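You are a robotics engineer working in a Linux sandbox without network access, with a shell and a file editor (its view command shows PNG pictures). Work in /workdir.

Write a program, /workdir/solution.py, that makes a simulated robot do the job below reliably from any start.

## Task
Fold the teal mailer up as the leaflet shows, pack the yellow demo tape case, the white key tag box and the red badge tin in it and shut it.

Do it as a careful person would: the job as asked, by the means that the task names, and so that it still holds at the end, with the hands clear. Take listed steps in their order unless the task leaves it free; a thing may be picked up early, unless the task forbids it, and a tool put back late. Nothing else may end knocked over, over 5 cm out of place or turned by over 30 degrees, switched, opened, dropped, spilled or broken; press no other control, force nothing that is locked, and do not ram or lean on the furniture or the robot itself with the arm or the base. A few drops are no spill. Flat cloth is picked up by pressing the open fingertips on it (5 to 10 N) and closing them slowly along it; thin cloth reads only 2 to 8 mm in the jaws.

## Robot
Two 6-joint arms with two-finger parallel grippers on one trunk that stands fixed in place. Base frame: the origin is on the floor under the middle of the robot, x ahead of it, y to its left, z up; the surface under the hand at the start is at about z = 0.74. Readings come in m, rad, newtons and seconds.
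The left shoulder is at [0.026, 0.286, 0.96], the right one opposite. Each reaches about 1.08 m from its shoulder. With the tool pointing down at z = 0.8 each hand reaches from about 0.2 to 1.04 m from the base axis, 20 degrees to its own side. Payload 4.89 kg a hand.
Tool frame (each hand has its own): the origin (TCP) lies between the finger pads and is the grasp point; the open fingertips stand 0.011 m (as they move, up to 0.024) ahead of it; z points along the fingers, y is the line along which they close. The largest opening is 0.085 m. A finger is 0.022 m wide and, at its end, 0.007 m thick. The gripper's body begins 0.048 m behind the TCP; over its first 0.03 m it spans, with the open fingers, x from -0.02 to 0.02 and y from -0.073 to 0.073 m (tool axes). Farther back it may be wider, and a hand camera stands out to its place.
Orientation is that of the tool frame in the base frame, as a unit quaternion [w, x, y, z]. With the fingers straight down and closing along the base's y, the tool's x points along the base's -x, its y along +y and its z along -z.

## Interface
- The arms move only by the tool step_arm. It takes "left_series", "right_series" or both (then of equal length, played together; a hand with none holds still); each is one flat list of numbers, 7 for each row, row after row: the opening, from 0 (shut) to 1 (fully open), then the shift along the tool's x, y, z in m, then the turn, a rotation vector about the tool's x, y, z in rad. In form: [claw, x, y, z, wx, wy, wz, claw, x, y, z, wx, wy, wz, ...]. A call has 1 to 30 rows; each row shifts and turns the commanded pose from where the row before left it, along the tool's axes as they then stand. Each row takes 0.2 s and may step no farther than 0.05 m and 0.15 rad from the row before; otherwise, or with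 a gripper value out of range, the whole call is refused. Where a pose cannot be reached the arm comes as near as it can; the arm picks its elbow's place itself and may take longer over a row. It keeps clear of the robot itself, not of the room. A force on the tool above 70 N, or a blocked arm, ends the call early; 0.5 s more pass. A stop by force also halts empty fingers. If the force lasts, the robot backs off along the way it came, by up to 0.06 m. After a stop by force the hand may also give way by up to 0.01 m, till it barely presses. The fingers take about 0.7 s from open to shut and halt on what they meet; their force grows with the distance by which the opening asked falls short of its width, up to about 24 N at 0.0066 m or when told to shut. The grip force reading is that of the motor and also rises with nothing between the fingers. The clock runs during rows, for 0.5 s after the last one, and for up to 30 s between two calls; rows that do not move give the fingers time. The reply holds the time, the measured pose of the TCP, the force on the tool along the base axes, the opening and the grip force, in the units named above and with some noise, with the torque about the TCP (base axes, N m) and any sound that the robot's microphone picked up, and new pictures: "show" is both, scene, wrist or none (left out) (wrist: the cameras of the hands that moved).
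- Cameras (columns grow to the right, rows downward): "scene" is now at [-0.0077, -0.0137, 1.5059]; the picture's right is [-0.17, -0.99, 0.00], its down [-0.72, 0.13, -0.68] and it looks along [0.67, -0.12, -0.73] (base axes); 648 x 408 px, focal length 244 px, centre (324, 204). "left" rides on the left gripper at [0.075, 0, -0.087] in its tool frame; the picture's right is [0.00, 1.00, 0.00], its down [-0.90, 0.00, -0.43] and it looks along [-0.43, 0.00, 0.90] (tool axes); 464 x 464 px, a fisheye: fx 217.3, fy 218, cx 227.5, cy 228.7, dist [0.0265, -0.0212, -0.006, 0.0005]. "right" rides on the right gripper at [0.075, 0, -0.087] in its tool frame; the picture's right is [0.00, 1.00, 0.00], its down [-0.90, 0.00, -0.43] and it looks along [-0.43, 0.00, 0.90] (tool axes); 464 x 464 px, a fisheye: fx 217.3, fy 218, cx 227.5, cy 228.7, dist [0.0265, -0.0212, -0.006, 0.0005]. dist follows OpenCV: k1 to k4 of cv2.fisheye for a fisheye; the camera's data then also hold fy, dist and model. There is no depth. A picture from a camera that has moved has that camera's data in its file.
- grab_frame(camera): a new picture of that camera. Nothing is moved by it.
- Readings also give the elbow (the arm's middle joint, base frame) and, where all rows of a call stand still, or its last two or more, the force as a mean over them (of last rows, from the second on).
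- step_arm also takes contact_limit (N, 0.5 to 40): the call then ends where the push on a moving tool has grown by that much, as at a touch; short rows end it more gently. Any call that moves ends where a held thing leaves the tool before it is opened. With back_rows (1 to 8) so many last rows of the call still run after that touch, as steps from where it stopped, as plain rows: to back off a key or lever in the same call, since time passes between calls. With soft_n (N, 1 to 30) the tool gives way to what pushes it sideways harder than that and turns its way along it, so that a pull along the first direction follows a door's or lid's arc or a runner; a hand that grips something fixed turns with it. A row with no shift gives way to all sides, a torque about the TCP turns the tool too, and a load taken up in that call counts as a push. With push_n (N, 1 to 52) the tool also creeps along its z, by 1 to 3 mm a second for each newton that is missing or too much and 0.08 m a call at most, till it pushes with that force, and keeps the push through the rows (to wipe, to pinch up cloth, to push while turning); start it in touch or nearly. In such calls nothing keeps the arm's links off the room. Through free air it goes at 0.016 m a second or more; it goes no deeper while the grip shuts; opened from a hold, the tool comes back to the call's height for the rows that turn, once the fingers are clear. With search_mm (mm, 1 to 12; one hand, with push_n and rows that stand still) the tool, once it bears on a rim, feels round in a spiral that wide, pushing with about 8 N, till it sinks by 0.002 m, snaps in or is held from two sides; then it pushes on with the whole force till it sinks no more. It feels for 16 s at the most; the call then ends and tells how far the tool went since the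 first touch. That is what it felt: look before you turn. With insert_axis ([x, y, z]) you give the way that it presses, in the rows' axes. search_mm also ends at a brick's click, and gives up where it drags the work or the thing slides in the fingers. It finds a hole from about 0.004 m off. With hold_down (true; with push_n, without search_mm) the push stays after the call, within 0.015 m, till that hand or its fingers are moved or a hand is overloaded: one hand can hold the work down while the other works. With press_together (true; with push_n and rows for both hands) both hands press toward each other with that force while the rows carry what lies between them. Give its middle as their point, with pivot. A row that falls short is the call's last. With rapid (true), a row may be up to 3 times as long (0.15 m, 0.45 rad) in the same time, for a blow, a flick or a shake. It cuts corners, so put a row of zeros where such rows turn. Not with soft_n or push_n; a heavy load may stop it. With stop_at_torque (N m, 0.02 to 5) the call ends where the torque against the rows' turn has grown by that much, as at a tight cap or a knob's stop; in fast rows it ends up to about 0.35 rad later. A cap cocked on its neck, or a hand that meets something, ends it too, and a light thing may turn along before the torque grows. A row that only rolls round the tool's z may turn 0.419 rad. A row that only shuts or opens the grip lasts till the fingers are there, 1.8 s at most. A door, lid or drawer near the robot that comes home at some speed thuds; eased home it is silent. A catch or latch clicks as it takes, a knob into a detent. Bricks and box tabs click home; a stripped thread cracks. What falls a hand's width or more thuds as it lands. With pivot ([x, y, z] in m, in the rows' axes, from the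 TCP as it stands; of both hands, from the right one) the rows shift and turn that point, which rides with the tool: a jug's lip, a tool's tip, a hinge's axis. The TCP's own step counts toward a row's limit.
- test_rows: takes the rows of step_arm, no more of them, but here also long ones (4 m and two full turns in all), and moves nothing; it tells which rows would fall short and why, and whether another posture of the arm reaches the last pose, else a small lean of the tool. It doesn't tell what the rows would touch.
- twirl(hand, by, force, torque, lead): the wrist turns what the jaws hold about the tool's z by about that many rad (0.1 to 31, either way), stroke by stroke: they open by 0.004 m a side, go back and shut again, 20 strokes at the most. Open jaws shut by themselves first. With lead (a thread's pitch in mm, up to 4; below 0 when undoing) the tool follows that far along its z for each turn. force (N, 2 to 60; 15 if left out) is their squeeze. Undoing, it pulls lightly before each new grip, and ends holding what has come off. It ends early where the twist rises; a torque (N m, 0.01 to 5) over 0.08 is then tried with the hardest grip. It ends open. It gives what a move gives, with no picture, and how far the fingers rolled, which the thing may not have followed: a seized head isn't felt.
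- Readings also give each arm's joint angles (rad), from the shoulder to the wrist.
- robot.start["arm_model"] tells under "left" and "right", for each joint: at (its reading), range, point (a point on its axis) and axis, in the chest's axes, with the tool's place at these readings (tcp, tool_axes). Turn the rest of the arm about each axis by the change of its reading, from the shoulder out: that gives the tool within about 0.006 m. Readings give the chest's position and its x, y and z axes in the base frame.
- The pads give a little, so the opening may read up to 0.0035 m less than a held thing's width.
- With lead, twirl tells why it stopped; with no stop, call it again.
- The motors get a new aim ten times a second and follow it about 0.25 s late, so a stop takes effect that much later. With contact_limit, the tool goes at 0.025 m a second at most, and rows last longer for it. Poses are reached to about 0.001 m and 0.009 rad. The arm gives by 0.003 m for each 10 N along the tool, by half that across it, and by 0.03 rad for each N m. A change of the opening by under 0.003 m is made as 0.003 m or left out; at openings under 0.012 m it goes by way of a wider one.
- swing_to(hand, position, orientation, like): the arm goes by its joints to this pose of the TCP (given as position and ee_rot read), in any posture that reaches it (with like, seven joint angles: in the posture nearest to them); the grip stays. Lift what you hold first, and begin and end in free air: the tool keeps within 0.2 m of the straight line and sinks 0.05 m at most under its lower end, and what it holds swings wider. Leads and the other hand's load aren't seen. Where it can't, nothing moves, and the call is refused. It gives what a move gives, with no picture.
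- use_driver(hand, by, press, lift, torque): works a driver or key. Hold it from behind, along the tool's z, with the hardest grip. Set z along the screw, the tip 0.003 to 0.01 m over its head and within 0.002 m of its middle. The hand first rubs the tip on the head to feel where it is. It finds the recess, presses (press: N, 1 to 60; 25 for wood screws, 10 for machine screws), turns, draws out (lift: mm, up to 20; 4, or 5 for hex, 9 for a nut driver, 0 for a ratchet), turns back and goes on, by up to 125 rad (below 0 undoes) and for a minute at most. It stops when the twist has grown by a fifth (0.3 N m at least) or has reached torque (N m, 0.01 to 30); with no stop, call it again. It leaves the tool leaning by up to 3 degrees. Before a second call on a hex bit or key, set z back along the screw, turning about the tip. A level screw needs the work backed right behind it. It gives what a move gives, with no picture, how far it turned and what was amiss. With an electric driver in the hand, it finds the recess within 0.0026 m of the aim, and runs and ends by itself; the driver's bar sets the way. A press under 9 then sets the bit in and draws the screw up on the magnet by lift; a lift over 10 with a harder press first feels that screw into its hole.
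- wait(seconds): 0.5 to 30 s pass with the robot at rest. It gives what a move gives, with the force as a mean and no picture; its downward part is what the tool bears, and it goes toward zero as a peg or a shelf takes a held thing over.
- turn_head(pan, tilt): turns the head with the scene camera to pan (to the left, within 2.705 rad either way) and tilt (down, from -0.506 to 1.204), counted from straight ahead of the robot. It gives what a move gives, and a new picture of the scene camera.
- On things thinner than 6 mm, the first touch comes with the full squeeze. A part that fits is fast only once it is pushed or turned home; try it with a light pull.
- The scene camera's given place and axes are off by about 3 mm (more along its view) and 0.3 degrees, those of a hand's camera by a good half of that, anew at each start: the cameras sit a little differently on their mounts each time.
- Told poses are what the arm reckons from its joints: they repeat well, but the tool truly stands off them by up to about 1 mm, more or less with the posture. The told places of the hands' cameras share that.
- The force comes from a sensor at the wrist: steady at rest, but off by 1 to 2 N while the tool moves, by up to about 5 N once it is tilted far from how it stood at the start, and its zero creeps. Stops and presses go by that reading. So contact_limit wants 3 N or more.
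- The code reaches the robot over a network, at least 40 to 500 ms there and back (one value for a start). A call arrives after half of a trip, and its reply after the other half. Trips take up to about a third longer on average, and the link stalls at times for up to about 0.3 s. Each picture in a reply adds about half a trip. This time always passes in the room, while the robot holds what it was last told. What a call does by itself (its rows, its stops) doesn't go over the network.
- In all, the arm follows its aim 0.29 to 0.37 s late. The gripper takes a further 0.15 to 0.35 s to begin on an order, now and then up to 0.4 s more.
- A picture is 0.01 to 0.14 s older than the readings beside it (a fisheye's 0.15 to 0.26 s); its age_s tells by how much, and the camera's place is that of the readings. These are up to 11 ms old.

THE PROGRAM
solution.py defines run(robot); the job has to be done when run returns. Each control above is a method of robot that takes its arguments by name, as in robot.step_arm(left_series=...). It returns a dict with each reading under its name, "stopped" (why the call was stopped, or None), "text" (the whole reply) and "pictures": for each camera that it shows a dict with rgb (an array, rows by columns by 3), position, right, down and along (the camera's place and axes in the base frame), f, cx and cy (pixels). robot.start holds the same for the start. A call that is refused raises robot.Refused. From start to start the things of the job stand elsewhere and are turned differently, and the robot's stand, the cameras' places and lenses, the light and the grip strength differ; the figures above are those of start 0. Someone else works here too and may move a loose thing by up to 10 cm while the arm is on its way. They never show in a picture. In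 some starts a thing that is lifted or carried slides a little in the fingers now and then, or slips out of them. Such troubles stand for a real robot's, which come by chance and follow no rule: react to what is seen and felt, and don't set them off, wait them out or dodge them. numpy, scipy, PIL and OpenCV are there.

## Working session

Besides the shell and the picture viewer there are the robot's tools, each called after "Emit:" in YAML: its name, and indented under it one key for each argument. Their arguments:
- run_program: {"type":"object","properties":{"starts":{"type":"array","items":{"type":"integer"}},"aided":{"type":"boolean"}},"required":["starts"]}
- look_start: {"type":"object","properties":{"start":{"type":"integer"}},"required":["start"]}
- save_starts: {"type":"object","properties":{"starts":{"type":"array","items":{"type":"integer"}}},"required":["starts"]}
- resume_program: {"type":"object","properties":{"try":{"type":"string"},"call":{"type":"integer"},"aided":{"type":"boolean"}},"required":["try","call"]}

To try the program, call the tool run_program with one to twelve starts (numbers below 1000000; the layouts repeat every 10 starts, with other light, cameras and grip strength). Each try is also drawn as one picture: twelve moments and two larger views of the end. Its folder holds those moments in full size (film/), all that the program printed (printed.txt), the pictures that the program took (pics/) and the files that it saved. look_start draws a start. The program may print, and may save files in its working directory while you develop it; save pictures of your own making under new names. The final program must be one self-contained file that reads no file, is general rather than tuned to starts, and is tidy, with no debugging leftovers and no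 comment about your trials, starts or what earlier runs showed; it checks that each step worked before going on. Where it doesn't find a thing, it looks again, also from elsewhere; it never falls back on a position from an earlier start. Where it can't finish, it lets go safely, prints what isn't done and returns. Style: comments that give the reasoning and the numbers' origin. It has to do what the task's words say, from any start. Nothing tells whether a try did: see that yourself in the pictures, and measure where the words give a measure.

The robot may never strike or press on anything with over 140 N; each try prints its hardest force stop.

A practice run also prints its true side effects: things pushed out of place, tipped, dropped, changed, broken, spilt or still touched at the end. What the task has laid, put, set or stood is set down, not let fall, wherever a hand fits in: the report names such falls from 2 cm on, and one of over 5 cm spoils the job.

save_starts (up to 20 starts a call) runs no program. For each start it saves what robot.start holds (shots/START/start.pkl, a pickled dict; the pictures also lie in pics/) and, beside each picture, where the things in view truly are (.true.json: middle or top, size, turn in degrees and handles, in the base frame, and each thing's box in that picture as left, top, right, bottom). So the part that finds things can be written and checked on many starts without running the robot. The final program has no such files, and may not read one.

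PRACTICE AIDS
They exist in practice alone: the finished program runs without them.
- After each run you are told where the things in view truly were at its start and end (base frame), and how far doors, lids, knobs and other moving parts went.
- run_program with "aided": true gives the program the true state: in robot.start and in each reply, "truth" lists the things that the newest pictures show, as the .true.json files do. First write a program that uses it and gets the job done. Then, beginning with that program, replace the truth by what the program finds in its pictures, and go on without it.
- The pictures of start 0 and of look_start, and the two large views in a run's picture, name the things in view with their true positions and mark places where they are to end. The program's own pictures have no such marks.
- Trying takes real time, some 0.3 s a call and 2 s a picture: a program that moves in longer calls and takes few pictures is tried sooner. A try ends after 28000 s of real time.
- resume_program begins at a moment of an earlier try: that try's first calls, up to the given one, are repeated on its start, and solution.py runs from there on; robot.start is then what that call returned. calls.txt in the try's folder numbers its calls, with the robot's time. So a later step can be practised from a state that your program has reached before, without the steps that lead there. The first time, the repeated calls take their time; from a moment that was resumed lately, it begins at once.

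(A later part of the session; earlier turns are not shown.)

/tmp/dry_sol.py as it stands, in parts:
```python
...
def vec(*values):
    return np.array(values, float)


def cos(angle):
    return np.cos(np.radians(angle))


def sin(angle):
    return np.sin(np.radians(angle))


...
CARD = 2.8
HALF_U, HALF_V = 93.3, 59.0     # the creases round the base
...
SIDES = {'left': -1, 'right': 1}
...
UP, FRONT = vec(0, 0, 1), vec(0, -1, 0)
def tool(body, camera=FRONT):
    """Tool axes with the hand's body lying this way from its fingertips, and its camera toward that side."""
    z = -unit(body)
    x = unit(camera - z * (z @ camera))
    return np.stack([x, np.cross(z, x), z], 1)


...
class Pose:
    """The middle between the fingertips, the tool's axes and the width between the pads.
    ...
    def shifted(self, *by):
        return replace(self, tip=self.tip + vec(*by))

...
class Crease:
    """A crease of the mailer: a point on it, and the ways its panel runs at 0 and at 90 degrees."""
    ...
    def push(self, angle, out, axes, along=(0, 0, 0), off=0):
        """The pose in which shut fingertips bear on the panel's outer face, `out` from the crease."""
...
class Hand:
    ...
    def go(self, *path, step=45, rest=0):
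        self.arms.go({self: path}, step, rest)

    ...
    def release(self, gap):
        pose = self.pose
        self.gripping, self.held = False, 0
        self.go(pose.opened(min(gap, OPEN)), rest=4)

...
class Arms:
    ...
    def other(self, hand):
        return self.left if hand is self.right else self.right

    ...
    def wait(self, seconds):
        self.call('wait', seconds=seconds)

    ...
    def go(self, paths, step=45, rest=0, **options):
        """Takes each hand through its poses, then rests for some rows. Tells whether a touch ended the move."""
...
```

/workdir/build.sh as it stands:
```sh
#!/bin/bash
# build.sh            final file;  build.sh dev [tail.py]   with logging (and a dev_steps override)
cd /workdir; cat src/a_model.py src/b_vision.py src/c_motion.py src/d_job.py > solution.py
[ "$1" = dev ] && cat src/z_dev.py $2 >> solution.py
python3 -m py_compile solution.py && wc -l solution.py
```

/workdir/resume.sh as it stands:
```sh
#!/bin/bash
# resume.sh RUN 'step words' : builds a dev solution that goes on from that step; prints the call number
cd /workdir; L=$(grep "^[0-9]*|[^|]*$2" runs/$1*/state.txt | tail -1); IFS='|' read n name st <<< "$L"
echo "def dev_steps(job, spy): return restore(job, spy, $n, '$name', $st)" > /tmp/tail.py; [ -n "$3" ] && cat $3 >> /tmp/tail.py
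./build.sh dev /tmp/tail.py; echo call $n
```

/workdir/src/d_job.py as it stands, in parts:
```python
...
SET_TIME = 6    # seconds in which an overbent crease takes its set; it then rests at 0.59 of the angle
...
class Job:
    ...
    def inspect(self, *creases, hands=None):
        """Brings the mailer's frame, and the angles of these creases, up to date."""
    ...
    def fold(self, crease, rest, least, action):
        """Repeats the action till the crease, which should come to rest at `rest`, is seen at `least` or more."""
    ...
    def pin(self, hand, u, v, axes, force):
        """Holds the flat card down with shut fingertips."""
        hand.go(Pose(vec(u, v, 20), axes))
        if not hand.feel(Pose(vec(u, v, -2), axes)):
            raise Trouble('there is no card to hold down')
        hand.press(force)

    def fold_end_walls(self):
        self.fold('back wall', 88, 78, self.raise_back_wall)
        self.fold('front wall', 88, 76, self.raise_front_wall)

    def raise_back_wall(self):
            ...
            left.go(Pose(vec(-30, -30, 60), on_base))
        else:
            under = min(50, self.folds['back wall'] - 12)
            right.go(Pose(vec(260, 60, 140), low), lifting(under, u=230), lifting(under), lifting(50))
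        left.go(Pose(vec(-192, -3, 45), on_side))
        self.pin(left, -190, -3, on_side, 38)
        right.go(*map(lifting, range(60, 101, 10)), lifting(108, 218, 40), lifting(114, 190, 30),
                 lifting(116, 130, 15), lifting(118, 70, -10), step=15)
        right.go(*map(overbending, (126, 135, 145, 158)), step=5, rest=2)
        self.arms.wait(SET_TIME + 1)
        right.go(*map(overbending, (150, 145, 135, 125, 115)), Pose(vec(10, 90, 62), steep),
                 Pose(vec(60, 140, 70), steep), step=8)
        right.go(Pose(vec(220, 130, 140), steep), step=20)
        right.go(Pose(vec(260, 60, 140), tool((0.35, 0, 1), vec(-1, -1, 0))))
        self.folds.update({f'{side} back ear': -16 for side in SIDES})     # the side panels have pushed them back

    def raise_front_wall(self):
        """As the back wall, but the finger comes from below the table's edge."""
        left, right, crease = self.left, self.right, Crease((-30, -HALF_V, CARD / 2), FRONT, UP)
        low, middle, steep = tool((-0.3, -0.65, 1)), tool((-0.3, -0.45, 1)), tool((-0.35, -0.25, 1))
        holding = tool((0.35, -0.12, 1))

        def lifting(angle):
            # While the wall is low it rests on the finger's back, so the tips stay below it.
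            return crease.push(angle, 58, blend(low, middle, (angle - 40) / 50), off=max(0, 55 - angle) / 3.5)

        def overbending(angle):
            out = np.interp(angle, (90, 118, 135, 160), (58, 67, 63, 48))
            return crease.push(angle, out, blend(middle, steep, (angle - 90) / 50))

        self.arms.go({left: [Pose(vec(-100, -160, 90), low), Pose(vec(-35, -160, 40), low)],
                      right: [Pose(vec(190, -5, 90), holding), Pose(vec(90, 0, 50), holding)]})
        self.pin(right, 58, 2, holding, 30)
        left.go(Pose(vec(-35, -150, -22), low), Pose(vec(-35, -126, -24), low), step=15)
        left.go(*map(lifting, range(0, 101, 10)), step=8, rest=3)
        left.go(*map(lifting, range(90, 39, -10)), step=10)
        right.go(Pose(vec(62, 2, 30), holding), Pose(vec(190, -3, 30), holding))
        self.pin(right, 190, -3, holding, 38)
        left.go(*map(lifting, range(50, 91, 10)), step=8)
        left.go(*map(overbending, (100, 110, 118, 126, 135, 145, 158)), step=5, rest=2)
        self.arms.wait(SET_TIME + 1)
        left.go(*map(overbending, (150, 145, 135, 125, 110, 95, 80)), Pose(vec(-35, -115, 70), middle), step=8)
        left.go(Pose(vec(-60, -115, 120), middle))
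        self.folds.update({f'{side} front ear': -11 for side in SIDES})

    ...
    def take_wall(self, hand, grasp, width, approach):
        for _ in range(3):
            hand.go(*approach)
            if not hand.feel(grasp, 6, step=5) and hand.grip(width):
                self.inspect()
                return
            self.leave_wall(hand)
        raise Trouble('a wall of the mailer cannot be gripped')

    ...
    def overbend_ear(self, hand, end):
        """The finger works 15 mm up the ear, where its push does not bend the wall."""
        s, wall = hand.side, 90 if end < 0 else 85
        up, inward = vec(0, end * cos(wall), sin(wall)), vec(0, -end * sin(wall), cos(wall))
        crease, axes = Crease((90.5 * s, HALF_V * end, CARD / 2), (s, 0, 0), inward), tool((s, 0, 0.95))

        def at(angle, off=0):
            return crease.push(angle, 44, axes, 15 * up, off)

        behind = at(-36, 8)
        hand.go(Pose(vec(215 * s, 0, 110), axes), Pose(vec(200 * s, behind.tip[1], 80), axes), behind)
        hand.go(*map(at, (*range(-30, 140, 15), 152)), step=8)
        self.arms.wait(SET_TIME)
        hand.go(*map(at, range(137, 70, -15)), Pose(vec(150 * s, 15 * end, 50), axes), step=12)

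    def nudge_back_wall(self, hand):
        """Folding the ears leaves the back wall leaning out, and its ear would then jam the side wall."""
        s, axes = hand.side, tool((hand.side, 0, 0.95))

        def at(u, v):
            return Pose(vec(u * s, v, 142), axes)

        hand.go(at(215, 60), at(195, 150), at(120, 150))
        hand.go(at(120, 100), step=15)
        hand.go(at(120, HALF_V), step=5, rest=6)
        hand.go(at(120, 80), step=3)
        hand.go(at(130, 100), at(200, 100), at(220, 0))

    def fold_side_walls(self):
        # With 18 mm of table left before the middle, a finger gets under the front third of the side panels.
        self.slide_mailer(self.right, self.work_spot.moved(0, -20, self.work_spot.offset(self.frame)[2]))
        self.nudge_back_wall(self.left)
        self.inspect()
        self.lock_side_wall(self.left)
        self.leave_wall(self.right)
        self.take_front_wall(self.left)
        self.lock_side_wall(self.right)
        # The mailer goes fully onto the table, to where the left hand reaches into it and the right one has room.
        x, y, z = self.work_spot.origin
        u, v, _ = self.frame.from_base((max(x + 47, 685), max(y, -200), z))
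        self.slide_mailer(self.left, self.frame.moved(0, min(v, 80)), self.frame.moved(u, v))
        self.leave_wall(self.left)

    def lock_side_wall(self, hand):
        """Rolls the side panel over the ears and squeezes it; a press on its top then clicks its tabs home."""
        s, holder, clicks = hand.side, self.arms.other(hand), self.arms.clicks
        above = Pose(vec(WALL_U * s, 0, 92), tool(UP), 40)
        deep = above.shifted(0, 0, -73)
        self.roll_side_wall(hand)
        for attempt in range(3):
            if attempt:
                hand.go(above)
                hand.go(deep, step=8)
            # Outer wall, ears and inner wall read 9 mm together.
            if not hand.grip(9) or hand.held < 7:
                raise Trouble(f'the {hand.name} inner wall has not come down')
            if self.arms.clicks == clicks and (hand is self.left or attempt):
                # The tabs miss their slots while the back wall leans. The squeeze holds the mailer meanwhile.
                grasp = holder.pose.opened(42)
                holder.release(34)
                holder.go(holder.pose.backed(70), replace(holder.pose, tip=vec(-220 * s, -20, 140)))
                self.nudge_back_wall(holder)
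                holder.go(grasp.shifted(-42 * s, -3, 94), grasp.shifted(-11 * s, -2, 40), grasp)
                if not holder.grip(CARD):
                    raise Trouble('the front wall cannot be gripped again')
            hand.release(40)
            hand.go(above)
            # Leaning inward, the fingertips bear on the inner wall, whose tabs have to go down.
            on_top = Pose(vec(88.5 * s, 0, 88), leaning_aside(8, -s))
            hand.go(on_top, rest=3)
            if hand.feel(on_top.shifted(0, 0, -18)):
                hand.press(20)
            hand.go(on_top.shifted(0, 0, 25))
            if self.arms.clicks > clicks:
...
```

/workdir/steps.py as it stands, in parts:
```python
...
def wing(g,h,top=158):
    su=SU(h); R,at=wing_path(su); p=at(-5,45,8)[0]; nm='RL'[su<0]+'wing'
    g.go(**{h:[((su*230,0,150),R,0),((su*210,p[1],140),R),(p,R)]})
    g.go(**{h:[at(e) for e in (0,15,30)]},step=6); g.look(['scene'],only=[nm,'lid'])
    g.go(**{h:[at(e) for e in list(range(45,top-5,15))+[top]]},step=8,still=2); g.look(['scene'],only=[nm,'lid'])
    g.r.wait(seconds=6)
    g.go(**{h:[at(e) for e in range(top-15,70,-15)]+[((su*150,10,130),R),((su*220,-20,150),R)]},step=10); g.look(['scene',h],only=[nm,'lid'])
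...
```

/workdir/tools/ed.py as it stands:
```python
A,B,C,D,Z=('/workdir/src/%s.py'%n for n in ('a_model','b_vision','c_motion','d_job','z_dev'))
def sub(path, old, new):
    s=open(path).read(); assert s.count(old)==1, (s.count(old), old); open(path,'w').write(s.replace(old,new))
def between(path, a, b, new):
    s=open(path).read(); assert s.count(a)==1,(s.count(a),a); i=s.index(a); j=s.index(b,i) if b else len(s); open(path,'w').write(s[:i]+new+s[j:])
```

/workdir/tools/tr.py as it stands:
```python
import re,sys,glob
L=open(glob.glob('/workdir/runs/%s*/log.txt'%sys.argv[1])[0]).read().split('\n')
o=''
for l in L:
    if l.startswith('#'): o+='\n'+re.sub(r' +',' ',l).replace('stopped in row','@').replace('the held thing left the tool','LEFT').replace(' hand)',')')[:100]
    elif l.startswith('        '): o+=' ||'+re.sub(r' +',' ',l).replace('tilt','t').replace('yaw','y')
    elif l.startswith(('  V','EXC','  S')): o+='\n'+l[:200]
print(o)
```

```bash
cd /workdir && ./build.sh dev >/dev/null; diff solution.py runs/052_start36/solution.py; grep -n "S \|V #" runs/049_start36/log.txt | head -30 | cut -c1-220
```

```text
986a987
>         for a in (164, 170, 176, 182): right.go(overbending(a), step=3, rest=3)
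988c989,990
<         right.go(*map(overbending, (150, 145, 135, 125, 115)), Pose(vec(10, 90, 62), steep),
---
>         right.go(overbending(182))
>         right.go(*map(overbending, (165, 150, 145, 135, 125, 115)), Pose(vec(10, 90, 62), steep),
1623a1626,1634
> def dev_steps(job, spy): return restore(job, spy, 19, 'fold up the back and front walls', {'job':{'edge':Frame(450.65137076968983,-0.06415527794149511,740.0,-89.75),'board':Lying(Frame(651.6121438844885,224.56625246296224,740.0,-90.0),(140,260,9,)),'work_spot':Frame(489.17816289601865,-120.71234789533277,740.0,-89.75),'folds':{},'last_seen':{THINGS[0]:Lying(Frame(737.7,226.4,749.0,-91.5),(109,17,69,)),THINGS[1]:Lying(Frame(546.4399001124726,190.46285228755897,749.0,-72.0),(74,40,17,)),THINGS[2]:Lying(Frame(658.6121438844885,224.56625246296224,749.0,-178.5),(54,54,18,))},'packed':{}},'frame':Frame(488.39743361532567,-123.12397575740147,739.7469903503174,-89.875),'hands':({'name':'left','side':-1,'first_axis':np.array([59.89999999999999, 420.09999999999997]),'gap':0,'gripping':False,'pressing':False,'held':0,'tcp':np.array([562.9501632995167, 39.11106356266897, 873.8311090467957]),'axes':np.array([[-0.9945124282366156, -0.004363309284746659, 0.10452746823202044], [-0.004339406619944232, 0.9999904807207345, 0.0004560900142960525], [-0.10452846326765348, 7.703719777548943e-34, -0.9945218953682734]])},{'name':'right','side':1,'first_axis':np.array([59.89999999999999, -419.9]),'gap':0,'gripping':False,'pressing':False,'held':0,'tcp':np.array([566.8733777424322, -279.8748547553644, 873.9637711056168]),'axes':np.array([[-0.9999904807207345, -0.004363309284746659, 0.0], [-0.004363309284746659, 0.9999904807207345, 0.0], [0.0, 0.0, -1.0]])},)})
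> _steps = dev_steps
> def dev_steps(job, spy):
>     out = _steps(job, spy); spy.verbose = ('back wall', 'back ear', 'outer wall')
>     f = job.fold
>     def once(*a):
>         f(*a); raise Trouble('stop')
>     job.fold = once; job.let_go = lambda: None
>     return out
3:  V #4 blank True match 0.96 seen err [ 0.  -1.8  0.   0. ] used [ 0.  -1.8  0.   0. ]  0.5s
4:  V #4 search yellow demo tape case 0.98 err [-2.3  1.4  0.5 -1.5] (109, 17, 69) tilt 0 0.3s
5:  V #4 search white key tag box 1.09 err [-0.6 -1.5  0.5  1. ] (74, 40, 17) tilt 0 2.4s
6:  V #4 search red badge tin 0.98 err [-1.4 -0.4  0.  -0. ] (54, 54, 18) tilt 0 0.1s
10:  V #8 blank True match 0.97 seen err [ 0.  -1.3  0.   0. ] used [ 0.  -1.3  0.   0. ]  0.5s
14:  V #14 stayed True match 0.96 seen err [-1.5 -1.3 -0.3  0. ] used [ 0.  -1.3 -0.3  0. ]  0.2s
18:  V #19 blank True match 0.97 seen err [-0.9 -1.6 -0.3  0.1] used [-0.9 -1.6 -0.3  0.1]  0.5s
44:  V #47 mailer True match 0.95 seen err [-0.9 -0.6 -0.3 -0.6] used [-0.9 -0.6 -0.3 -0.6] Bwall 88/86.9 0.2s
63:  V #69 mailer True match 0.95 seen err [-2.5 -1.5 -0.3 -0.6] used [-2.5 -1.5 -0.3 -0.6] Bwall 87/86.2, Fwall 88/86.7 0.2s
64:  S Bwall 86, Fwall 87, LBear -13, LFear -11, RBear -13, RFear -11 []
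70:  V #75 mailer True match 0.96 seen err [-4.   1.4 -0.3 -0.7] used [-2.5 -0.6 -0.3  0.4] Bwall 86/84.6 0.1s
75:  V #82 mailer True match 0.96 seen err [-4.   2.4 -0.3 -0.9] used [-2.5 -0.6 -0.3  0.4] Bwall 82/80.2, RFear 86/88.4 0.2s
80:  V #89 mailer True match 0.96 seen err [-3.5  0.4 -0.3 -0.3] used [-2.5 -0.6 -0.3  0.4] RBear 86/86.7, Bwall 82/80.2 0.2s
85:  V #96 mailer True match 0.95 seen err [-1.  -0.6 -0.3  0.2] used [-1.  -0.6 -0.3  0.2] Bwall 82/80.1 0.3s
90:  V #102 mailer True match 0.95 seen err [ 1.   3.4 -0.3  1.4] used [-1.  -0.6 -0.3  0.2] Bwall 82/79.6 0.2s
95:  V #109 mailer True match 0.95 seen err [ 1.   3.4 -0.3  1.8] used [-1.  -0.6 -0.3  0.2] LFear 86/87.3, Bwall 80/78.8 0.2s
100:  V #116 mailer True match 0.95 seen err [ 2.   0.9 -0.3  1. ] used [-1.  -0.6 -0.3  0.2] LBear 86/85.7, Bwall 80/79.3 0.2s
101:  S Bwall 79, Fwall 90, LBear 86, LFear 87, RBear 87, RFear 88 []
111:  V #125 mailer True match 0.95 seen err [ 2.8  0.2 -0.3  1. ] used [-1.2  0.2 -0.3  0.2] Bwall 85/84.2 0.2s
```

```bash
cd /workdir && cp -r src bak/src_052 && cat > /tmp/e1.py <<'EOF'
exec(open('tools/ed.py').read())
sub(D, """        self.fold('back wall', 88, 78, self.raise_back_wall)
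""", """        # A folded wall sags by 8 degrees in time, and the ear of a back wall that leans out jams the side wall.
        self.fold('back wall', 96, 91, self.raise_back_wall)
""")
sub(D, """        right.go(*map(overbending, (126, 135, 145, 158)), step=5, rest=2)
        self.arms.wait(SET_TIME + 1)
        right.go(*map(overbending, (150, 145, 135, 125, 115)), Pose(vec(10, 90, 62), steep),
""", """        right.go(*map(overbending, (126, 135, 145, 158, 166, 174)), step=4, rest=3)     # the arm gives by 17 degrees
        self.arms.wait(SET_TIME + 1)
        right.go(*map(overbending, (160, 150, 145, 135, 125, 115)), Pose(vec(10, 90, 62), steep),
""")
sub(D, "{f'{side} back ear': -16 for side in SIDES}", "{f'{side} back ear': -30 for side in SIDES}")
sub(D, "        s, wall = hand.side, 90 if end < 0 else 85\n        up, inward = vec(0, end * cos(wall), sin(wall)), vec(0, -end * sin(wall), cos(wall))\n        crease, axes = Crease((90.5 * s, HALF_V * end, CARD / 2), (s, 0, 0), inward), tool((s, 0, 0.95))\n",
 "        s, start = hand.side, -36 if end < 0 else -58\n        crease, axes = Crease((90.5 * s, HALF_V * end, CARD / 2), (s, 0, 0), (0, -end, 0)), tool((s, 0, 0.95))\n")
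sub(D, "crease.push(angle, 44, axes, 15 * up, off)", "crease.push(angle, 44, axes, 15 * UP, off)")
sub(D, """        behind = at(-36, 8)
        hand.go(Pose(vec(215 * s, 0, 110), axes), Pose(vec(200 * s, behind.tip[1], 80), axes), behind)
        hand.go(*map(at, (*range(-30, 140, 15), 152)), step=8)
""", """        behind = at(start, 8)
        hand.go(Pose(vec(215 * s, 0, 110), axes), Pose(vec(200 * s, behind.tip[1] + 15 * end, 80), axes),
                behind.shifted(10 * s, 15 * end, 0), behind)
        hand.go(*map(at, np.linspace(start, 152, 14)), step=8)
""")
sub(D, """        self.nudge_back_wall(self.left)
        self.inspect()
        self.lock_side_wall(self.left)""", """        self.inspect()
        self.lock_side_wall(self.left)""")
between(D, "            if self.arms.clicks == clicks and (hand is self.left or attempt):", "            hand.release(40)", "")
between(D, "    def nudge_back_wall", "    def fold_side_walls", "")
sub(D, "s, holder, clicks = hand.side, self.arms.other(hand), self.arms.clicks", "s, clicks = hand.side, self.arms.clicks")
EOF
python3 /tmp/e1.py && cat > /tmp/t4.py <<'EOF'
_steps = dev_steps
def dev_steps(job, spy):
    out = _steps(job, spy); spy.verbose = ('back wall', 'back ear', 'outer wall', 'wall top', 'inner wall')
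    job.let_go = lambda: None
    return out[:3]
EOF
./resume.sh 049_start36 'fold up the back' /tmp/t4.py
```

```text
1607 solution.py
call 19
```

Emit:
resume_program:
  try: "049_start36"
  call: 19
  aided: true

```text
start 36: the program ran to its end; ended at 245 s after 78 calls; force stops 1, the hardest at 73 N; side effects: tape mailer is still touched; picture: runs/053_start36/film.png
truly, at the start (base frame, m): teal mailer middle [0.582, -0.121, 0.741], turned -76.0 degrees; yellow demo tape case middle [0.74, 0.225, 0.783], turned -90.0 degrees; teal mailer inside top [0.586, -0.12, 0.743], turned -76.0 degrees; white key tag box middle [0.547, 0.192, 0.757], turned -73.0 degrees; red badge tin middle [0.66, 0.225, 0.758], turned -90.0 degrees; order board middle [0.65, 0.225, 0.744], turned -90.0 degrees; green patch plug middle [0.762, 0.368, 0.754], turned -90.0 degrees; yellow patch plug middle [0.762, 0.328, 0.754], turned -90.0 degrees; red patch plug middle [0.762, 0.408, 0.754], turned -90.0 degrees; teal mailer right front ear middle [0.52, -0.256, 0.741], turned to -0.0 degrees (shut 90.0, open 0.0); blue patch plug middle [0.762, 0.448, 0.754], turned -90.0 degrees; teal mailer front wall middle [0.49, -0.143, 0.741], turned to 0.0 degrees (shut 90.0, open 0.0); teal mailer right outer wall middle [0.613, -0.246, 0.741], turned to -0.0 degrees (shut 90.0, open 0.0); orange patch plug middle [0.762, 0.488, 0.754], turned -90.0 degrees; teal mailer right wall top middle [0.622, -0.284, 0.741], turned to 0.0 degrees (shut 90.0, open 0.0); teal mailer right inner wall middle [0.632, -0.321, 0.741], turned to 0.0 degrees (shut 90.0, open 0.0)
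truly, at the end (base frame, m): teal mailer middle [0.587, -0.007, 0.741], turned -51.0 degrees; yellow demo tape case middle [0.734, 0.234, 0.783], turned -100.0 degrees; teal mailer inside top [0.59, -0.005, 0.743], turned -51.0 degrees; white key tag box middle [0.538, 0.234, 0.757], turned -82.0 degrees; red badge tin middle [0.655, 0.248, 0.758], turned -100.0 degrees; teal mailer right outer wall middle [0.668, -0.108, 0.742], turned to 0.0 degrees (shut 90.0, open 0.0); teal mailer front wall middle [0.514, -0.067, 0.742], turned to 0.0 degrees (shut 90.0, open 0.0); teal mailer back wall middle [0.633, 0.03, 0.777], turned to 90.5 degrees (shut 90.0, open 0.0); teal mailer right back ear middle [0.715, -0.045, 0.776], turned to -40.7 degrees (shut 90.0, open 0.0); teal mailer left front ear middle [0.441, 0.025, 0.742], turned to 0.0 degrees (shut 90.0, open 0.0); teal mailer right wall top middle [0.693, -0.138, 0.742], turned to 0.0 degrees (shut 90.0, open 0.0); teal mailer right front ear middle [0.588, -0.156, 0.742], turned to 0.5 degrees (shut 90.0, open 0.0); teal mailer right lid wing middle [0.698, -0.057, 0.87], turned to 3.1 degrees (shut 90.0, open 0.0); teal mailer lid middle [0.631, 0.029, 0.87], turned to 0.9 degrees (shut 90.0, open 0.0); teal mailer right inner wall middle [0.717, -0.168, 0.742], turned to -0.0 degrees (shut 90.0, open 0.0); teal mailer left outer wall middle [0.506, 0.093, 0.742], turned to 0.0 degrees (shut 90.0, open 0.0)
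truly, parts that move: teal mailer right front ear turns from 90 (shut) to 0 (open) degrees: -0 at the start, -0 to 0.5 on the way, 0.5 at the end; teal mailer front wall turns from 90 (shut) to 0 (open) degrees: 0 at the start, -2.4 to 0 on the way, 0 at the end; teal mailer right outer wall turns from 90 (shut) to 0 (open) degrees: -0 at the start, -0 to 0.2 on the way, 0 at the end; teal mailer right wall top turns from 90 (shut) to 0 (open) degrees: 0 at the start, 0 to 0.1 on the way, 0 at the end; teal mailer right inner wall turns from 90 (shut) to 0 (open) degrees: 0 at the start, 0 to 0 on the way, -0 at the end; teal mailer right back ear turns from 90 (shut) to 0 (open) degrees: 0 at the start, -75.9 to 0 on the way, -40.7 at the end; teal mailer left back ear turns from 90 (shut) to 0 (open) degrees: 0 at the start, -75.9 to 0 on the way, -40.8 at the end; teal mailer left wall top turns from 90 (shut) to 0 (open) degrees: 0 at the start, -1 to 0.1 on the way, 0.1 at the end
Could not fold up the back and front walls: a hand ran into something.
Not done: fold up the back and front walls; fold in the ears; fold and lock the side walls
```

```bash
cd /workdir && python3 tools/tr.py 053 | cut -c1-230 | sed -n '17,80p' | sed 's/ Lin [-0-9]*,//; s/ Ltop [-0-9]*,//; s/ Rin [-0-9]*,//; s/, Rtop [-0-9]*//'
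```

```text
#35 t75 l [-190.4 -1.4 6.4] F [0.5 0.3 0. ] @ 10 (left): TOUCH || Bwall 52, LBear 0, Lout 0, RBear 0, Rout 0 box [-3.1 -4.4 1.3] y -88.0 t 0
#36 t77 l [-190.4 -1.7 5.2] F [-1.1 -7.1 37.3]  || Bwall 52, LBear 0, Lout -0, RBear 0, Rout 0 box [-3.1 -4.4 2.3] y -88.0 t 0
#37 t84 r [-19.7 35.8 66. ] F [0.3 1.5 1.2]  || Bwall 113, LBear 0, Lout -0, RBear 0, Rout 0 box [-3.1 -4.4 1.3] y -88.0 t 0
#38 t89 r [-24.7 15.5 31.2] F [-2.6 15.9 39.6]  || Bwall 149, LBear -26, Lout 0, RBear -26, Rout 0 box [-3.1 -4.4 1.3] y -88.0 t 0
#40 t104 r [ 60.4 140.3 70.3] F [-0.3 0.6 0.1]  || Bwall 98, LBear -41, Lout -0, RBear -41, Rout 0 box [-3.1 -4.4 2.3] y -88.0 t 0
#41 t106 r [220.1 129.8 139.9] F [-0.6 0.3 0. ]  || Bwall 98, LBear -41, Lout -0, RBear -41, Rout 0 box [-3.1 -4.4 2.3] y -88.0 t 0
#42 t109 r [260.6 60. 139.5] F [-0.7 1. 0.8]  || Bwall 98, LBear -41, Lout -0, RBear -41, Rout 0 box [-3.1 -4.4 2.3] y -88.0 t 0
#43 t110 l [-190.8 -1.3 11.6] F [ 0.5 0.3 -1.5]  || Bwall 98, LBear -41, Lout 0, RBear -41, Rout 0 box [-3.1 -4.4 1.3] y -88.0 t 0
#44 t114 l [-214.7 59.2 160.8] F [ 0.2 0.1 -1.5] | r [215.2 59.5 160.1] F [-0.5 1. 0.8]  || Bwall 98, LBear -41, Lout 0, RBear -41, Rout 0 box [-3.1 -4.4 1.3] y -88.0 t 0
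  V #47 mailer True match 0.94 seen err [-0.4 -0.1 -0.3  0. ] used [-0.4 -0.1 -0.3  0. ] Bwall 100/98.4 0.1s
#48 t119 l [ -34.9 -161.2 40.4] F [ 1.3 -0.8 -1.7] | r [89. -0. 52.] F [ 0.3 -0. 6.3]  || Bwall 100, LBear -41, Lout 0, RBear -41, Rout 0 box [-8.5 3.4 2.3] y -87.0 t 0
#49 t120 r [57.8 1.8 20.4] F [0.3 0.6 2.4]  || Bwall 126, LBear -41, Lout 0, RBear -41, Rout 0 box [-41.8 52.6 1.3] y -74.0 t 0
#50 t123 r [58.1 2. 5.4] F [-1. 1.1 2.6] @ 10 (right): TOUCH || Bwall 136, LBear -41, Lout 0, RBear -41, Rout 0 box [-43.4 65.7 1.3] y -71.0 t 0
#51 t125 r [58.3 2. 3.5] F [ 2.8 -3.3 28.4]  || Bwall 136, LBear -41, Lout 0, RBear -41, Rout 0 box [-43.4 65.7 1.3] y -71.0 t 0
#52 t127 l [ -35. -127. -23.3] F [ 1.3 -0.7 -1.5]  || Bwall 136, LBear -41, Lout 0, RBear -41, Rout 0 box [-43.4 65.7 1.3] y -71.0 t 0
#53 t133 l [-28.1 -63.3 58.9] F [-3.4 -7.3 3.6]  || Bwall 136, LBear -41, Lout 0, RBear -41, Rout 0 box [-43.4 65.7 2.3] y -71.0 t 0
#54 t136 l [ -34.3 -117.9 28.2] F [ 0.4 -0. -1.3]  || Bwall 137, LBear -41, Lout 0, RBear -41, Rout 0 box [-43.4 65.7 2.3] y -71.0 t 0
#55 t137 r [57.5 2.3 14.9] F [-0.8 1.2 0.8]  || Bwall 100, LBear -41, Lout 0, RBear -41, Rout 0 box [-43.4 65.7 1.3] y -71.0 t 0
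#56 t139 r [190.6 -3.2 29.4] F [-0.7 0.7 0.7]  || Bwall 100, LBear -41, Lout 0, RBear -41, Rout 0 box [-43.4 65.7 1.3] y -71.0 t 0
#57 t140 r [190.2 -3.3 19.6] F [-1.1 0.9 1.4]  || Bwall 100, LBear -41, Lout 0, RBear -41, Rout 0 box [-43.4 65.7 1.3] y -71.0 t 0
#58 t143 r [190.4 -2.9 2.3] F [-1. 1.8 1.2] @ 11 (right): TOUCH || Bwall 100, LBear -41, Lout 0, RBear -41, Rout 0 box [-43.4 65.7 1.3] y -71.0 t 0
#59 t145 r [190.3 -2.9 1.8] F [-4.1 -4.2 39.9]  || Bwall 100, LBear -41, Lout 0, RBear -41, Rout 0 box [-43.4 65.7 1.3] y -71.0 t 0
#60 t148 l [-28.5 -71.7 57. ] F [ 0.6 -0.6 -1.3]  || Bwall 99, LBear -41, Lout 0, RBear -41, Rout 0 box [-43.4 65.7 1.3] y -71.0 t 0
#61 t153 l [-22.4 -22.4 24.9] F [ 0.3 -0.3 -1. ]  || Bwall 99, LBear -41, Lout 0, RBear -41, Rout 0 box [-43.4 65.7 1.3] y -71.0 t 0
#63 t165 l [ -35.6 -115.8 70.9] F [ 0.7 0.2 -1.1]  || Bwall 99, LBear -41, Lout 0, RBear -41, Rout 0 box [-43.4 65.7 1.3] y -71.0 t 0
#64 t167 l [ -59.7 -114.7 120.7] F [ 0.4 -0.2 -1.8]  || Bwall 99, LBear -41, Lout 0, RBear -41, Rout 0 box [-43.4 65.7 1.3] y -71.0 t 0
#65 t169 r [190.1 -3.8 11.1] F [-0.8 1.6 0.7]  || Bwall 99, LBear -41, Lout 0, RBear -41, Rout 0 box [-43.4 65.7 1.3] y -71.0 t 0
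#66 t171 l [-214.3 60.5 161.1] F [ 0.5 -0.6 -1. ] | r [215.2 59.7 160.5] F [-0.9 1.4 0.8]  || Bwall 99, LBear -41, Lout 0, RBear -41, Rout 0 box [-43.4 65.7 1.3] y -71.0 t 0
  V #69 mailer True match 0.94 seen err [-0.9 -0.9 -0.3 -0.1] used [-0.9 -0.9 -0.3 -0.1] Fwall -0/0.0, Bwall 100/98.6 0.8s
#70 t177 l [ -36. -159.6 41.5] F [ 1. -0.1 -1. ] | r [90.5 1.3 52.7] F [1.4 0.8 5.9]  || Bwall 100, LBear -41, Lout 0, RBear -41, Rout 0 box [-5.4 4.1 2.3] y -70.0 t 0
#71 t178 r [58.5 3. 21.5] F [0.3 1.5 1. ]  || Bwall 126, LBear -41, Lout 0, RBear -41, Rout 0 box [-43.9 49. 1.3] y -56.0 t 0
#72 t181 r [59. 3. 5.1] F [-0.4 1.3 2.3] @ 11 (right): TOUCH || Bwall 134, LBear -41, Lout 0, RBear -41, Rout 0 box [-49.2 58.2 1.3] y -51.0 t 0
#73 t183 r [59.1 3. 3.7] F [-2.3 -4.6 29.2]  || Bwall 135, LBear -41, Lout 0, RBear -41, Rout 0 box [-49.2 58.2 2.3] y -51.0 t 0
#74 t185 l [ -36. -125.5 -22.8] F [ 0.4 -1.2 -1. ]  || Bwall 135, LBear -41, Lout 0, RBear -41, Rout 0 box [-49.2 58.2 2.3] y -51.0 t 0
#75 t191 l [-28.6 -60.6 57.5] F [ 0.2 -3.8 -0.5]  || Bwall 135, LBear -41, Lout 0, RBear -41, Rout 0 box [-49.2 58.2 2.3] y -51.0 t 0
#76 t194 l [ -35.7 -116.3 28.2] F [ 0.3 -0.7 -0.8]  || Bwall 135, LBear -41, Lout 0, RBear -41, Rout 0 box [-49.2 58.2 2.3] y -51.0 t 0
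#77 t195 r [58.6 3.2 14.8] F [0.1 1.5 0.6]  || Bwall 99, LBear -41, Lout 0, RBear -41, Rout 0 box [-49.2 58.2 1.3] y -51.0 t 0
#78 t197 r [190.7 -2.7 30.5] F [-0.4 1.3 0.6]  || Bwall 99, LBear -41, Lout -0, RBear -41, Rout 0 box [-49.2 58.2 1.3] y -51.0 t 0
#79 t198 r [190.4 -2.7 19.7] F [-0.5 1.6 1. ]  || Bwall 99, LBear -41, Lout -0, RBear -41, Rout 0 box [-49.2 58.2 1.3] y -51.0 t 0
#80 t201 r [190.8 -2. 2.2] F [-0.6 1.4 1.4] @ 11 (right): TOUCH || Bwall 99, LBear -41, Lout -0, RBear -41, Rout 0 box [-49.2 58.2 1.3] y -51.0 t 0
#81 t203 r [190.9 -2.1 1.8] F [-4.3 -5.7 39.1]  || Bwall 99, LBear -41, Lout -0, RBear -41, Rout 0 box [-49.2 58.2 1.3] y -51.0 t 0
#82 t207 l [-29.8 -71.1 56.4] F [ 0.8 -1.1 -1.3]  || Bwall 99, LBear -41, Lout -0, RBear -41, Rout 0 box [-49.2 58.2 1.3] y -51.0 t 0
#83 t212 l [-22.9 -20.9 23.8] F [ 0.4 -0.6 -1. ]  || Bwall 99, LBear -41, Lout -0, RBear -41, Rout 0 box [-49.2 58.2 1.3] y -51.0 t 0
#85 t224 l [ -36.2 -115. 70.9] F [ 0.8 -0.2 -1.3]  || Bwall 99, LBear -41, Lout -0, RBear -41, Rout 0 box [-49.2 58.2 1.3] y -51.0 t 0
#86 t226 l [ -61.5 -114.8 120.7] F [ 0.8 -0.8 -1.9]  || Bwall 99, LBear -41, Lout -0, RBear -41, Rout 0 box [-49.2 58.2 1.3] y -51.0 t 0
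#87 t227 r [189.9 -2.3 9.4] F [0.1 1.5 0.4]  || Bwall 99, LBear -41, Lout -0, RBear -41, Rout 0 box [-49.2 58.2 1.3] y -51.0 t 0
#88 t230 l [-216.1 60.2 161.1] F [ 0.5 -0.4 -1.5] | r [215.7 59.4 159.8] F [-0.6 1. 0.5]  || Bwall 90, LBear -41, Lout 0, RBear -41, Rout 0 box [-49.2 58.2 1.3] y -51.0 t 0
  V #91 mailer True match 0.94 seen err [-2.4 -1.5 -0.3 -0.2] used [-2.4 -1.5 -0.3 -0.2] Fwall 4/0.0, Bwall 91/90.5 0.7s
#92 t235 l [ -36.1 -159.6 40. ] F [-0.3 -1.3 -0.2] | r [90.7 -0.9 49.9] F [0.2 1. 0.5]  || Bwall 90, LBear -41, Lout 0, RBear -41, Rout 0 box [2.4 1.5 1.3] y -51.0 t 0
#93 t236 r [58.2 1.3 20.6] F [0.4 0.5 0.7]  || Bwall 90, LBear -41, Lout 0, RBear -41, Rout 0 box [2.4 1.5 1.3] y -51.0 t 0
#94 t239 r [57.8 1.7 5. ] F [-0.2 1. 1.8] @ 11 (right): TOUCH || Bwall 90, LBear -41, Lout 0, RBear -41, Rout 0 box [2.4 1.5 1.3] y -51.0 t 0
#95 t241 r [58. 1.6 3.6] F [-3.6 -6.3 31.3]  || Bwall 90, LBear -41, Lout 0, RBear -41, Rout 0 box [2.4 1.5 1.3] y -51.0 t 0
#96 t243 l [ -36.9 -151. -6.6] F [-5.5 -2.8 7. ] stops so far: 1, the hardest at 73 N ; @ 7 (left):  || Bwall 90, LBear -41, Lout 0, RBear -41, Rout 0 box [2.3 2.9 1.3] y -51.0 t 0
EXC Trouble('a hand ran into something') [('g', 1577), ('new', 1529), ('fold_end_walls', 951), ('fold', 863), ('raise_front_wall', 1012), ('go', 630), ('go', 730)]
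```

View /workdir/runs/053_start36/film.png

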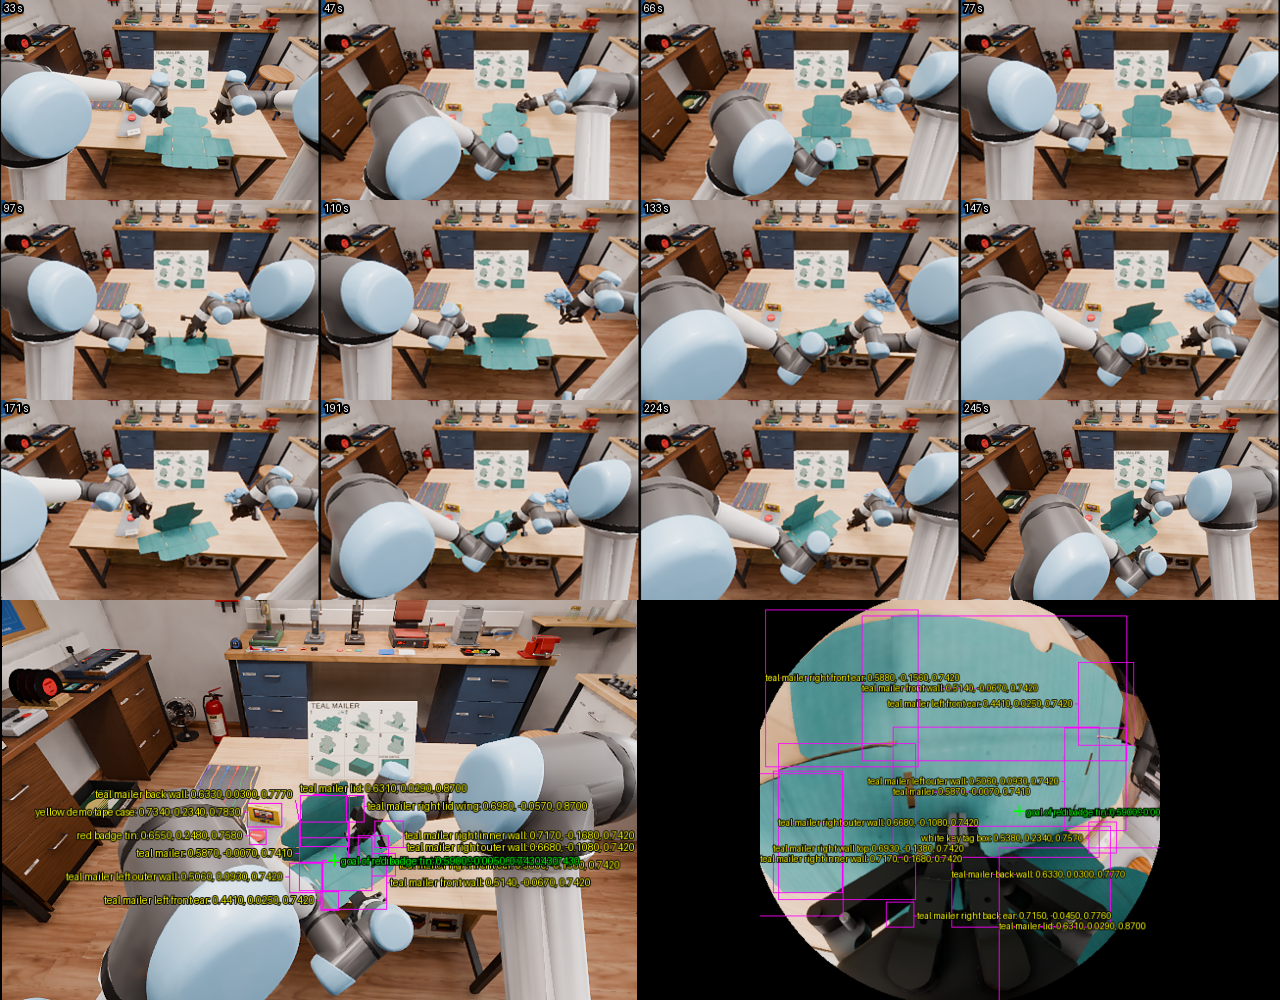

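```bash
cd /workdir && cat > /tmp/e2.py <<'EOF'
exec(open('tools/ed.py').read())
sub(D, "self.fold('back wall', 96, 91,", "self.fold('back wall', 98, 92,")
sub(D, "{f'{side} back ear': -30 for side in SIDES}", "{f'{side} back ear': -40 for side in SIDES}")
sub(D, """                      right: [Pose(vec(190, -5, 90), holding), Pose(vec(90, 0, 50), holding)]})
        self.pin(right, 58, 2, holding, 30)
""", """                      right: [Pose(vec(215, -35, 120), holding), Pose(vec(70, -35, 30), holding)]})
        self.pin(right, 58, -13, holding, 30)       # the hand's body passes just in front of the lid's wing
""")
sub(D, "left.go(*map(lifting, range(0, 101, 10)), step=8, rest=3)\n        left.go(*map(lifting, range(90, 39, -10)), step=10)\n        right.go(Pose(vec(62, 2, 30), holding), Pose(vec(190, -3, 30), holding))",
       "left.go(*map(lifting, range(0, 96, 5)), step=8, rest=3)\n        left.go(*map(lifting, range(90, 39, -10)), step=10)\n        right.go(Pose(vec(60, -15, 25), holding), Pose(vec(190, -15, 25), holding))")
between(D, "        s, start = hand.side, -36 if end < 0 else -58", "    def fold_side_walls", '''        s, start = hand.side, -36 if end < 0 else -62
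        crease = Crease((90.5 * s, HALF_V * end, CARD / 2), (s, 0, 0), (0, -end, 0))

        def axes(angle):
            """At a back ear the hand comes to lean toward the robot, to stay off the lid's wing."""
            return tool((s, -0.3 * (end > 0) * np.clip(angle / 90, 0, 1), 0.95))

        def at(angle, off=0):
            return crease.push(angle, 44, axes(angle), 15 * UP, off)

        behind = at(start, 8)
        hand.go(Pose(vec(215 * s, 0, 110), axes(0)), Pose(vec(200 * s, behind.tip[1] + 15 * end, 80), axes(0)),
                behind.shifted(10 * s, 15 * end, 0), behind)
        hand.go(*map(at, np.linspace(start, 152, 14)), step=8)
        self.arms.wait(SET_TIME)
        hand.go(*map(at, range(137, 70, -15)), Pose(vec(150 * s, 15 * end, 50), axes(70)), step=12)

''')
EOF
python3 /tmp/e2.py && ./resume.sh 049_start36 'fold up the back' /tmp/t4.py
```

```text
1611 solution.py
call 19
```

Emit:
resume_program:
  try: "049_start36"
  call: 19
  aided: true

```text
start 36: the program ran to its end; ended at 400 s after 144 calls; force stops 0; side effects: tape mailer front is still touched; tape mailer right front ear is still touched; tape mailer right back ear is still touched; picture: runs/054_start36/film.png
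truly, at the start (base frame, m): teal mailer middle [0.582, -0.121, 0.741], turned -76.0 degrees; yellow demo tape case middle [0.74, 0.225, 0.783], turned -90.0 degrees; teal mailer inside top [0.586, -0.12, 0.743], turned -76.0 degrees; white key tag box middle [0.547, 0.192, 0.757], turned -73.0 degrees; red badge tin middle [0.66, 0.225, 0.758], turned -90.0 degrees; order board middle [0.65, 0.225, 0.744], turned -90.0 degrees; green patch plug middle [0.762, 0.368, 0.754], turned -90.0 degrees; yellow patch plug middle [0.762, 0.328, 0.754], turned -90.0 degrees; red patch plug middle [0.762, 0.408, 0.754], turned -90.0 degrees; teal mailer right front ear middle [0.52, -0.256, 0.741], turned to -0.0 degrees (shut 90.0, open 0.0); blue patch plug middle [0.762, 0.448, 0.754], turned -90.0 degrees; teal mailer front wall middle [0.49, -0.143, 0.741], turned to 0.0 degrees (shut 90.0, open 0.0); teal mailer right outer wall middle [0.613, -0.246, 0.741], turned to -0.0 degrees (shut 90.0, open 0.0); orange patch plug middle [0.762, 0.488, 0.754], turned -90.0 degrees; teal mailer right wall top middle [0.622, -0.284, 0.741], turned to 0.0 degrees (shut 90.0, open 0.0); teal mailer right inner wall middle [0.632, -0.321, 0.741], turned to 0.0 degrees (shut 90.0, open 0.0)
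truly, at the end (base frame, m): teal mailer middle [0.47, -0.121, 0.741], turned -90.0 degrees; yellow demo tape case middle [0.74, 0.225, 0.783], turned -90.0 degrees; teal mailer inside top [0.474, -0.121, 0.743], turned -90.0 degrees; white key tag box middle [0.547, 0.192, 0.757], turned -73.0 degrees; red badge tin middle [0.66, 0.225, 0.758], turned -90.0 degrees; teal mailer right front ear middle [0.437, -0.208, 0.776], turned to 97.5 degrees (shut 90.0, open 0.0); teal mailer right back ear middle [0.504, -0.209, 0.777], turned to 96.2 degrees (shut 90.0, open 0.0); teal mailer front wall middle [0.411, -0.121, 0.777], turned to 89.8 degrees (shut 90.0, open 0.0); teal mailer right outer wall middle [0.47, -0.25, 0.744], turned to 4.2 degrees (shut 90.0, open 0.0); teal mailer left wall top middle [0.47, -0.031, 0.812], turned to 92.8 degrees (shut 90.0, open 0.0); teal mailer left inner wall middle [0.47, -0.035, 0.777], turned to 86.6 degrees (shut 90.0, open 0.0); teal mailer left outer wall middle [0.47, -0.028, 0.777], turned to 89.6 degrees (shut 90.0, open 0.0); teal mailer right wall top middle [0.47, -0.289, 0.748], turned to 17.4 degrees (shut 90.0, open 0.0); teal mailer back wall middle [0.53, -0.122, 0.777], turned to 87.7 degrees (shut 90.0, open 0.0); teal mailer right lid wing middle [0.533, -0.23, 0.87], turned to 0.3 degrees (shut 90.0, open 0.0); teal mailer left back ear middle [0.504, -0.031, 0.777], turned to 89.5 degrees (shut 90.0, open 0.0)
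truly, parts that move: teal mailer right front ear turns from 90 (shut) to 0 (open) degrees: -0 at the start, -25.7 to 151.4 on the way, 97.5 at the end; teal mailer front wall turns from 90 (shut) to 0 (open) degrees: 0 at the start, -2.5 to 147.4 on the way, 89.8 at the end; teal mailer right outer wall turns from 90 (shut) to 0 (open) degrees: -0 at the start, -0 to 4.2 on the way, 4.2 at the end; teal mailer right wall top turns from 90 (shut) to 0 (open) degrees: 0 at the start, -1.2 to 17.4 on the way, 17.4 at the end; teal mailer right inner wall turns from 90 (shut) to 0 (open) degrees: 0 at the start, 0 to 1.3 on the way, 0.6 at the end; teal mailer right back ear turns from 90 (shut) to 0 (open) degrees: 0 at the start, -76.4 to 150.4 on the way, 96.2 at the end; teal mailer left back ear turns from 90 (shut) to 0 (open) degrees: 0 at the start, -76.4 to 145.9 on the way, 89.5 at the end; teal mailer left wall top turns from 90 (shut) to 0 (open) degrees: 0 at the start, -1 to 99.4 on the way, 92.8 at the end
Could not fold and lock the side walls: the right inner wall has not come down.
Not done: fold and lock the side walls
```

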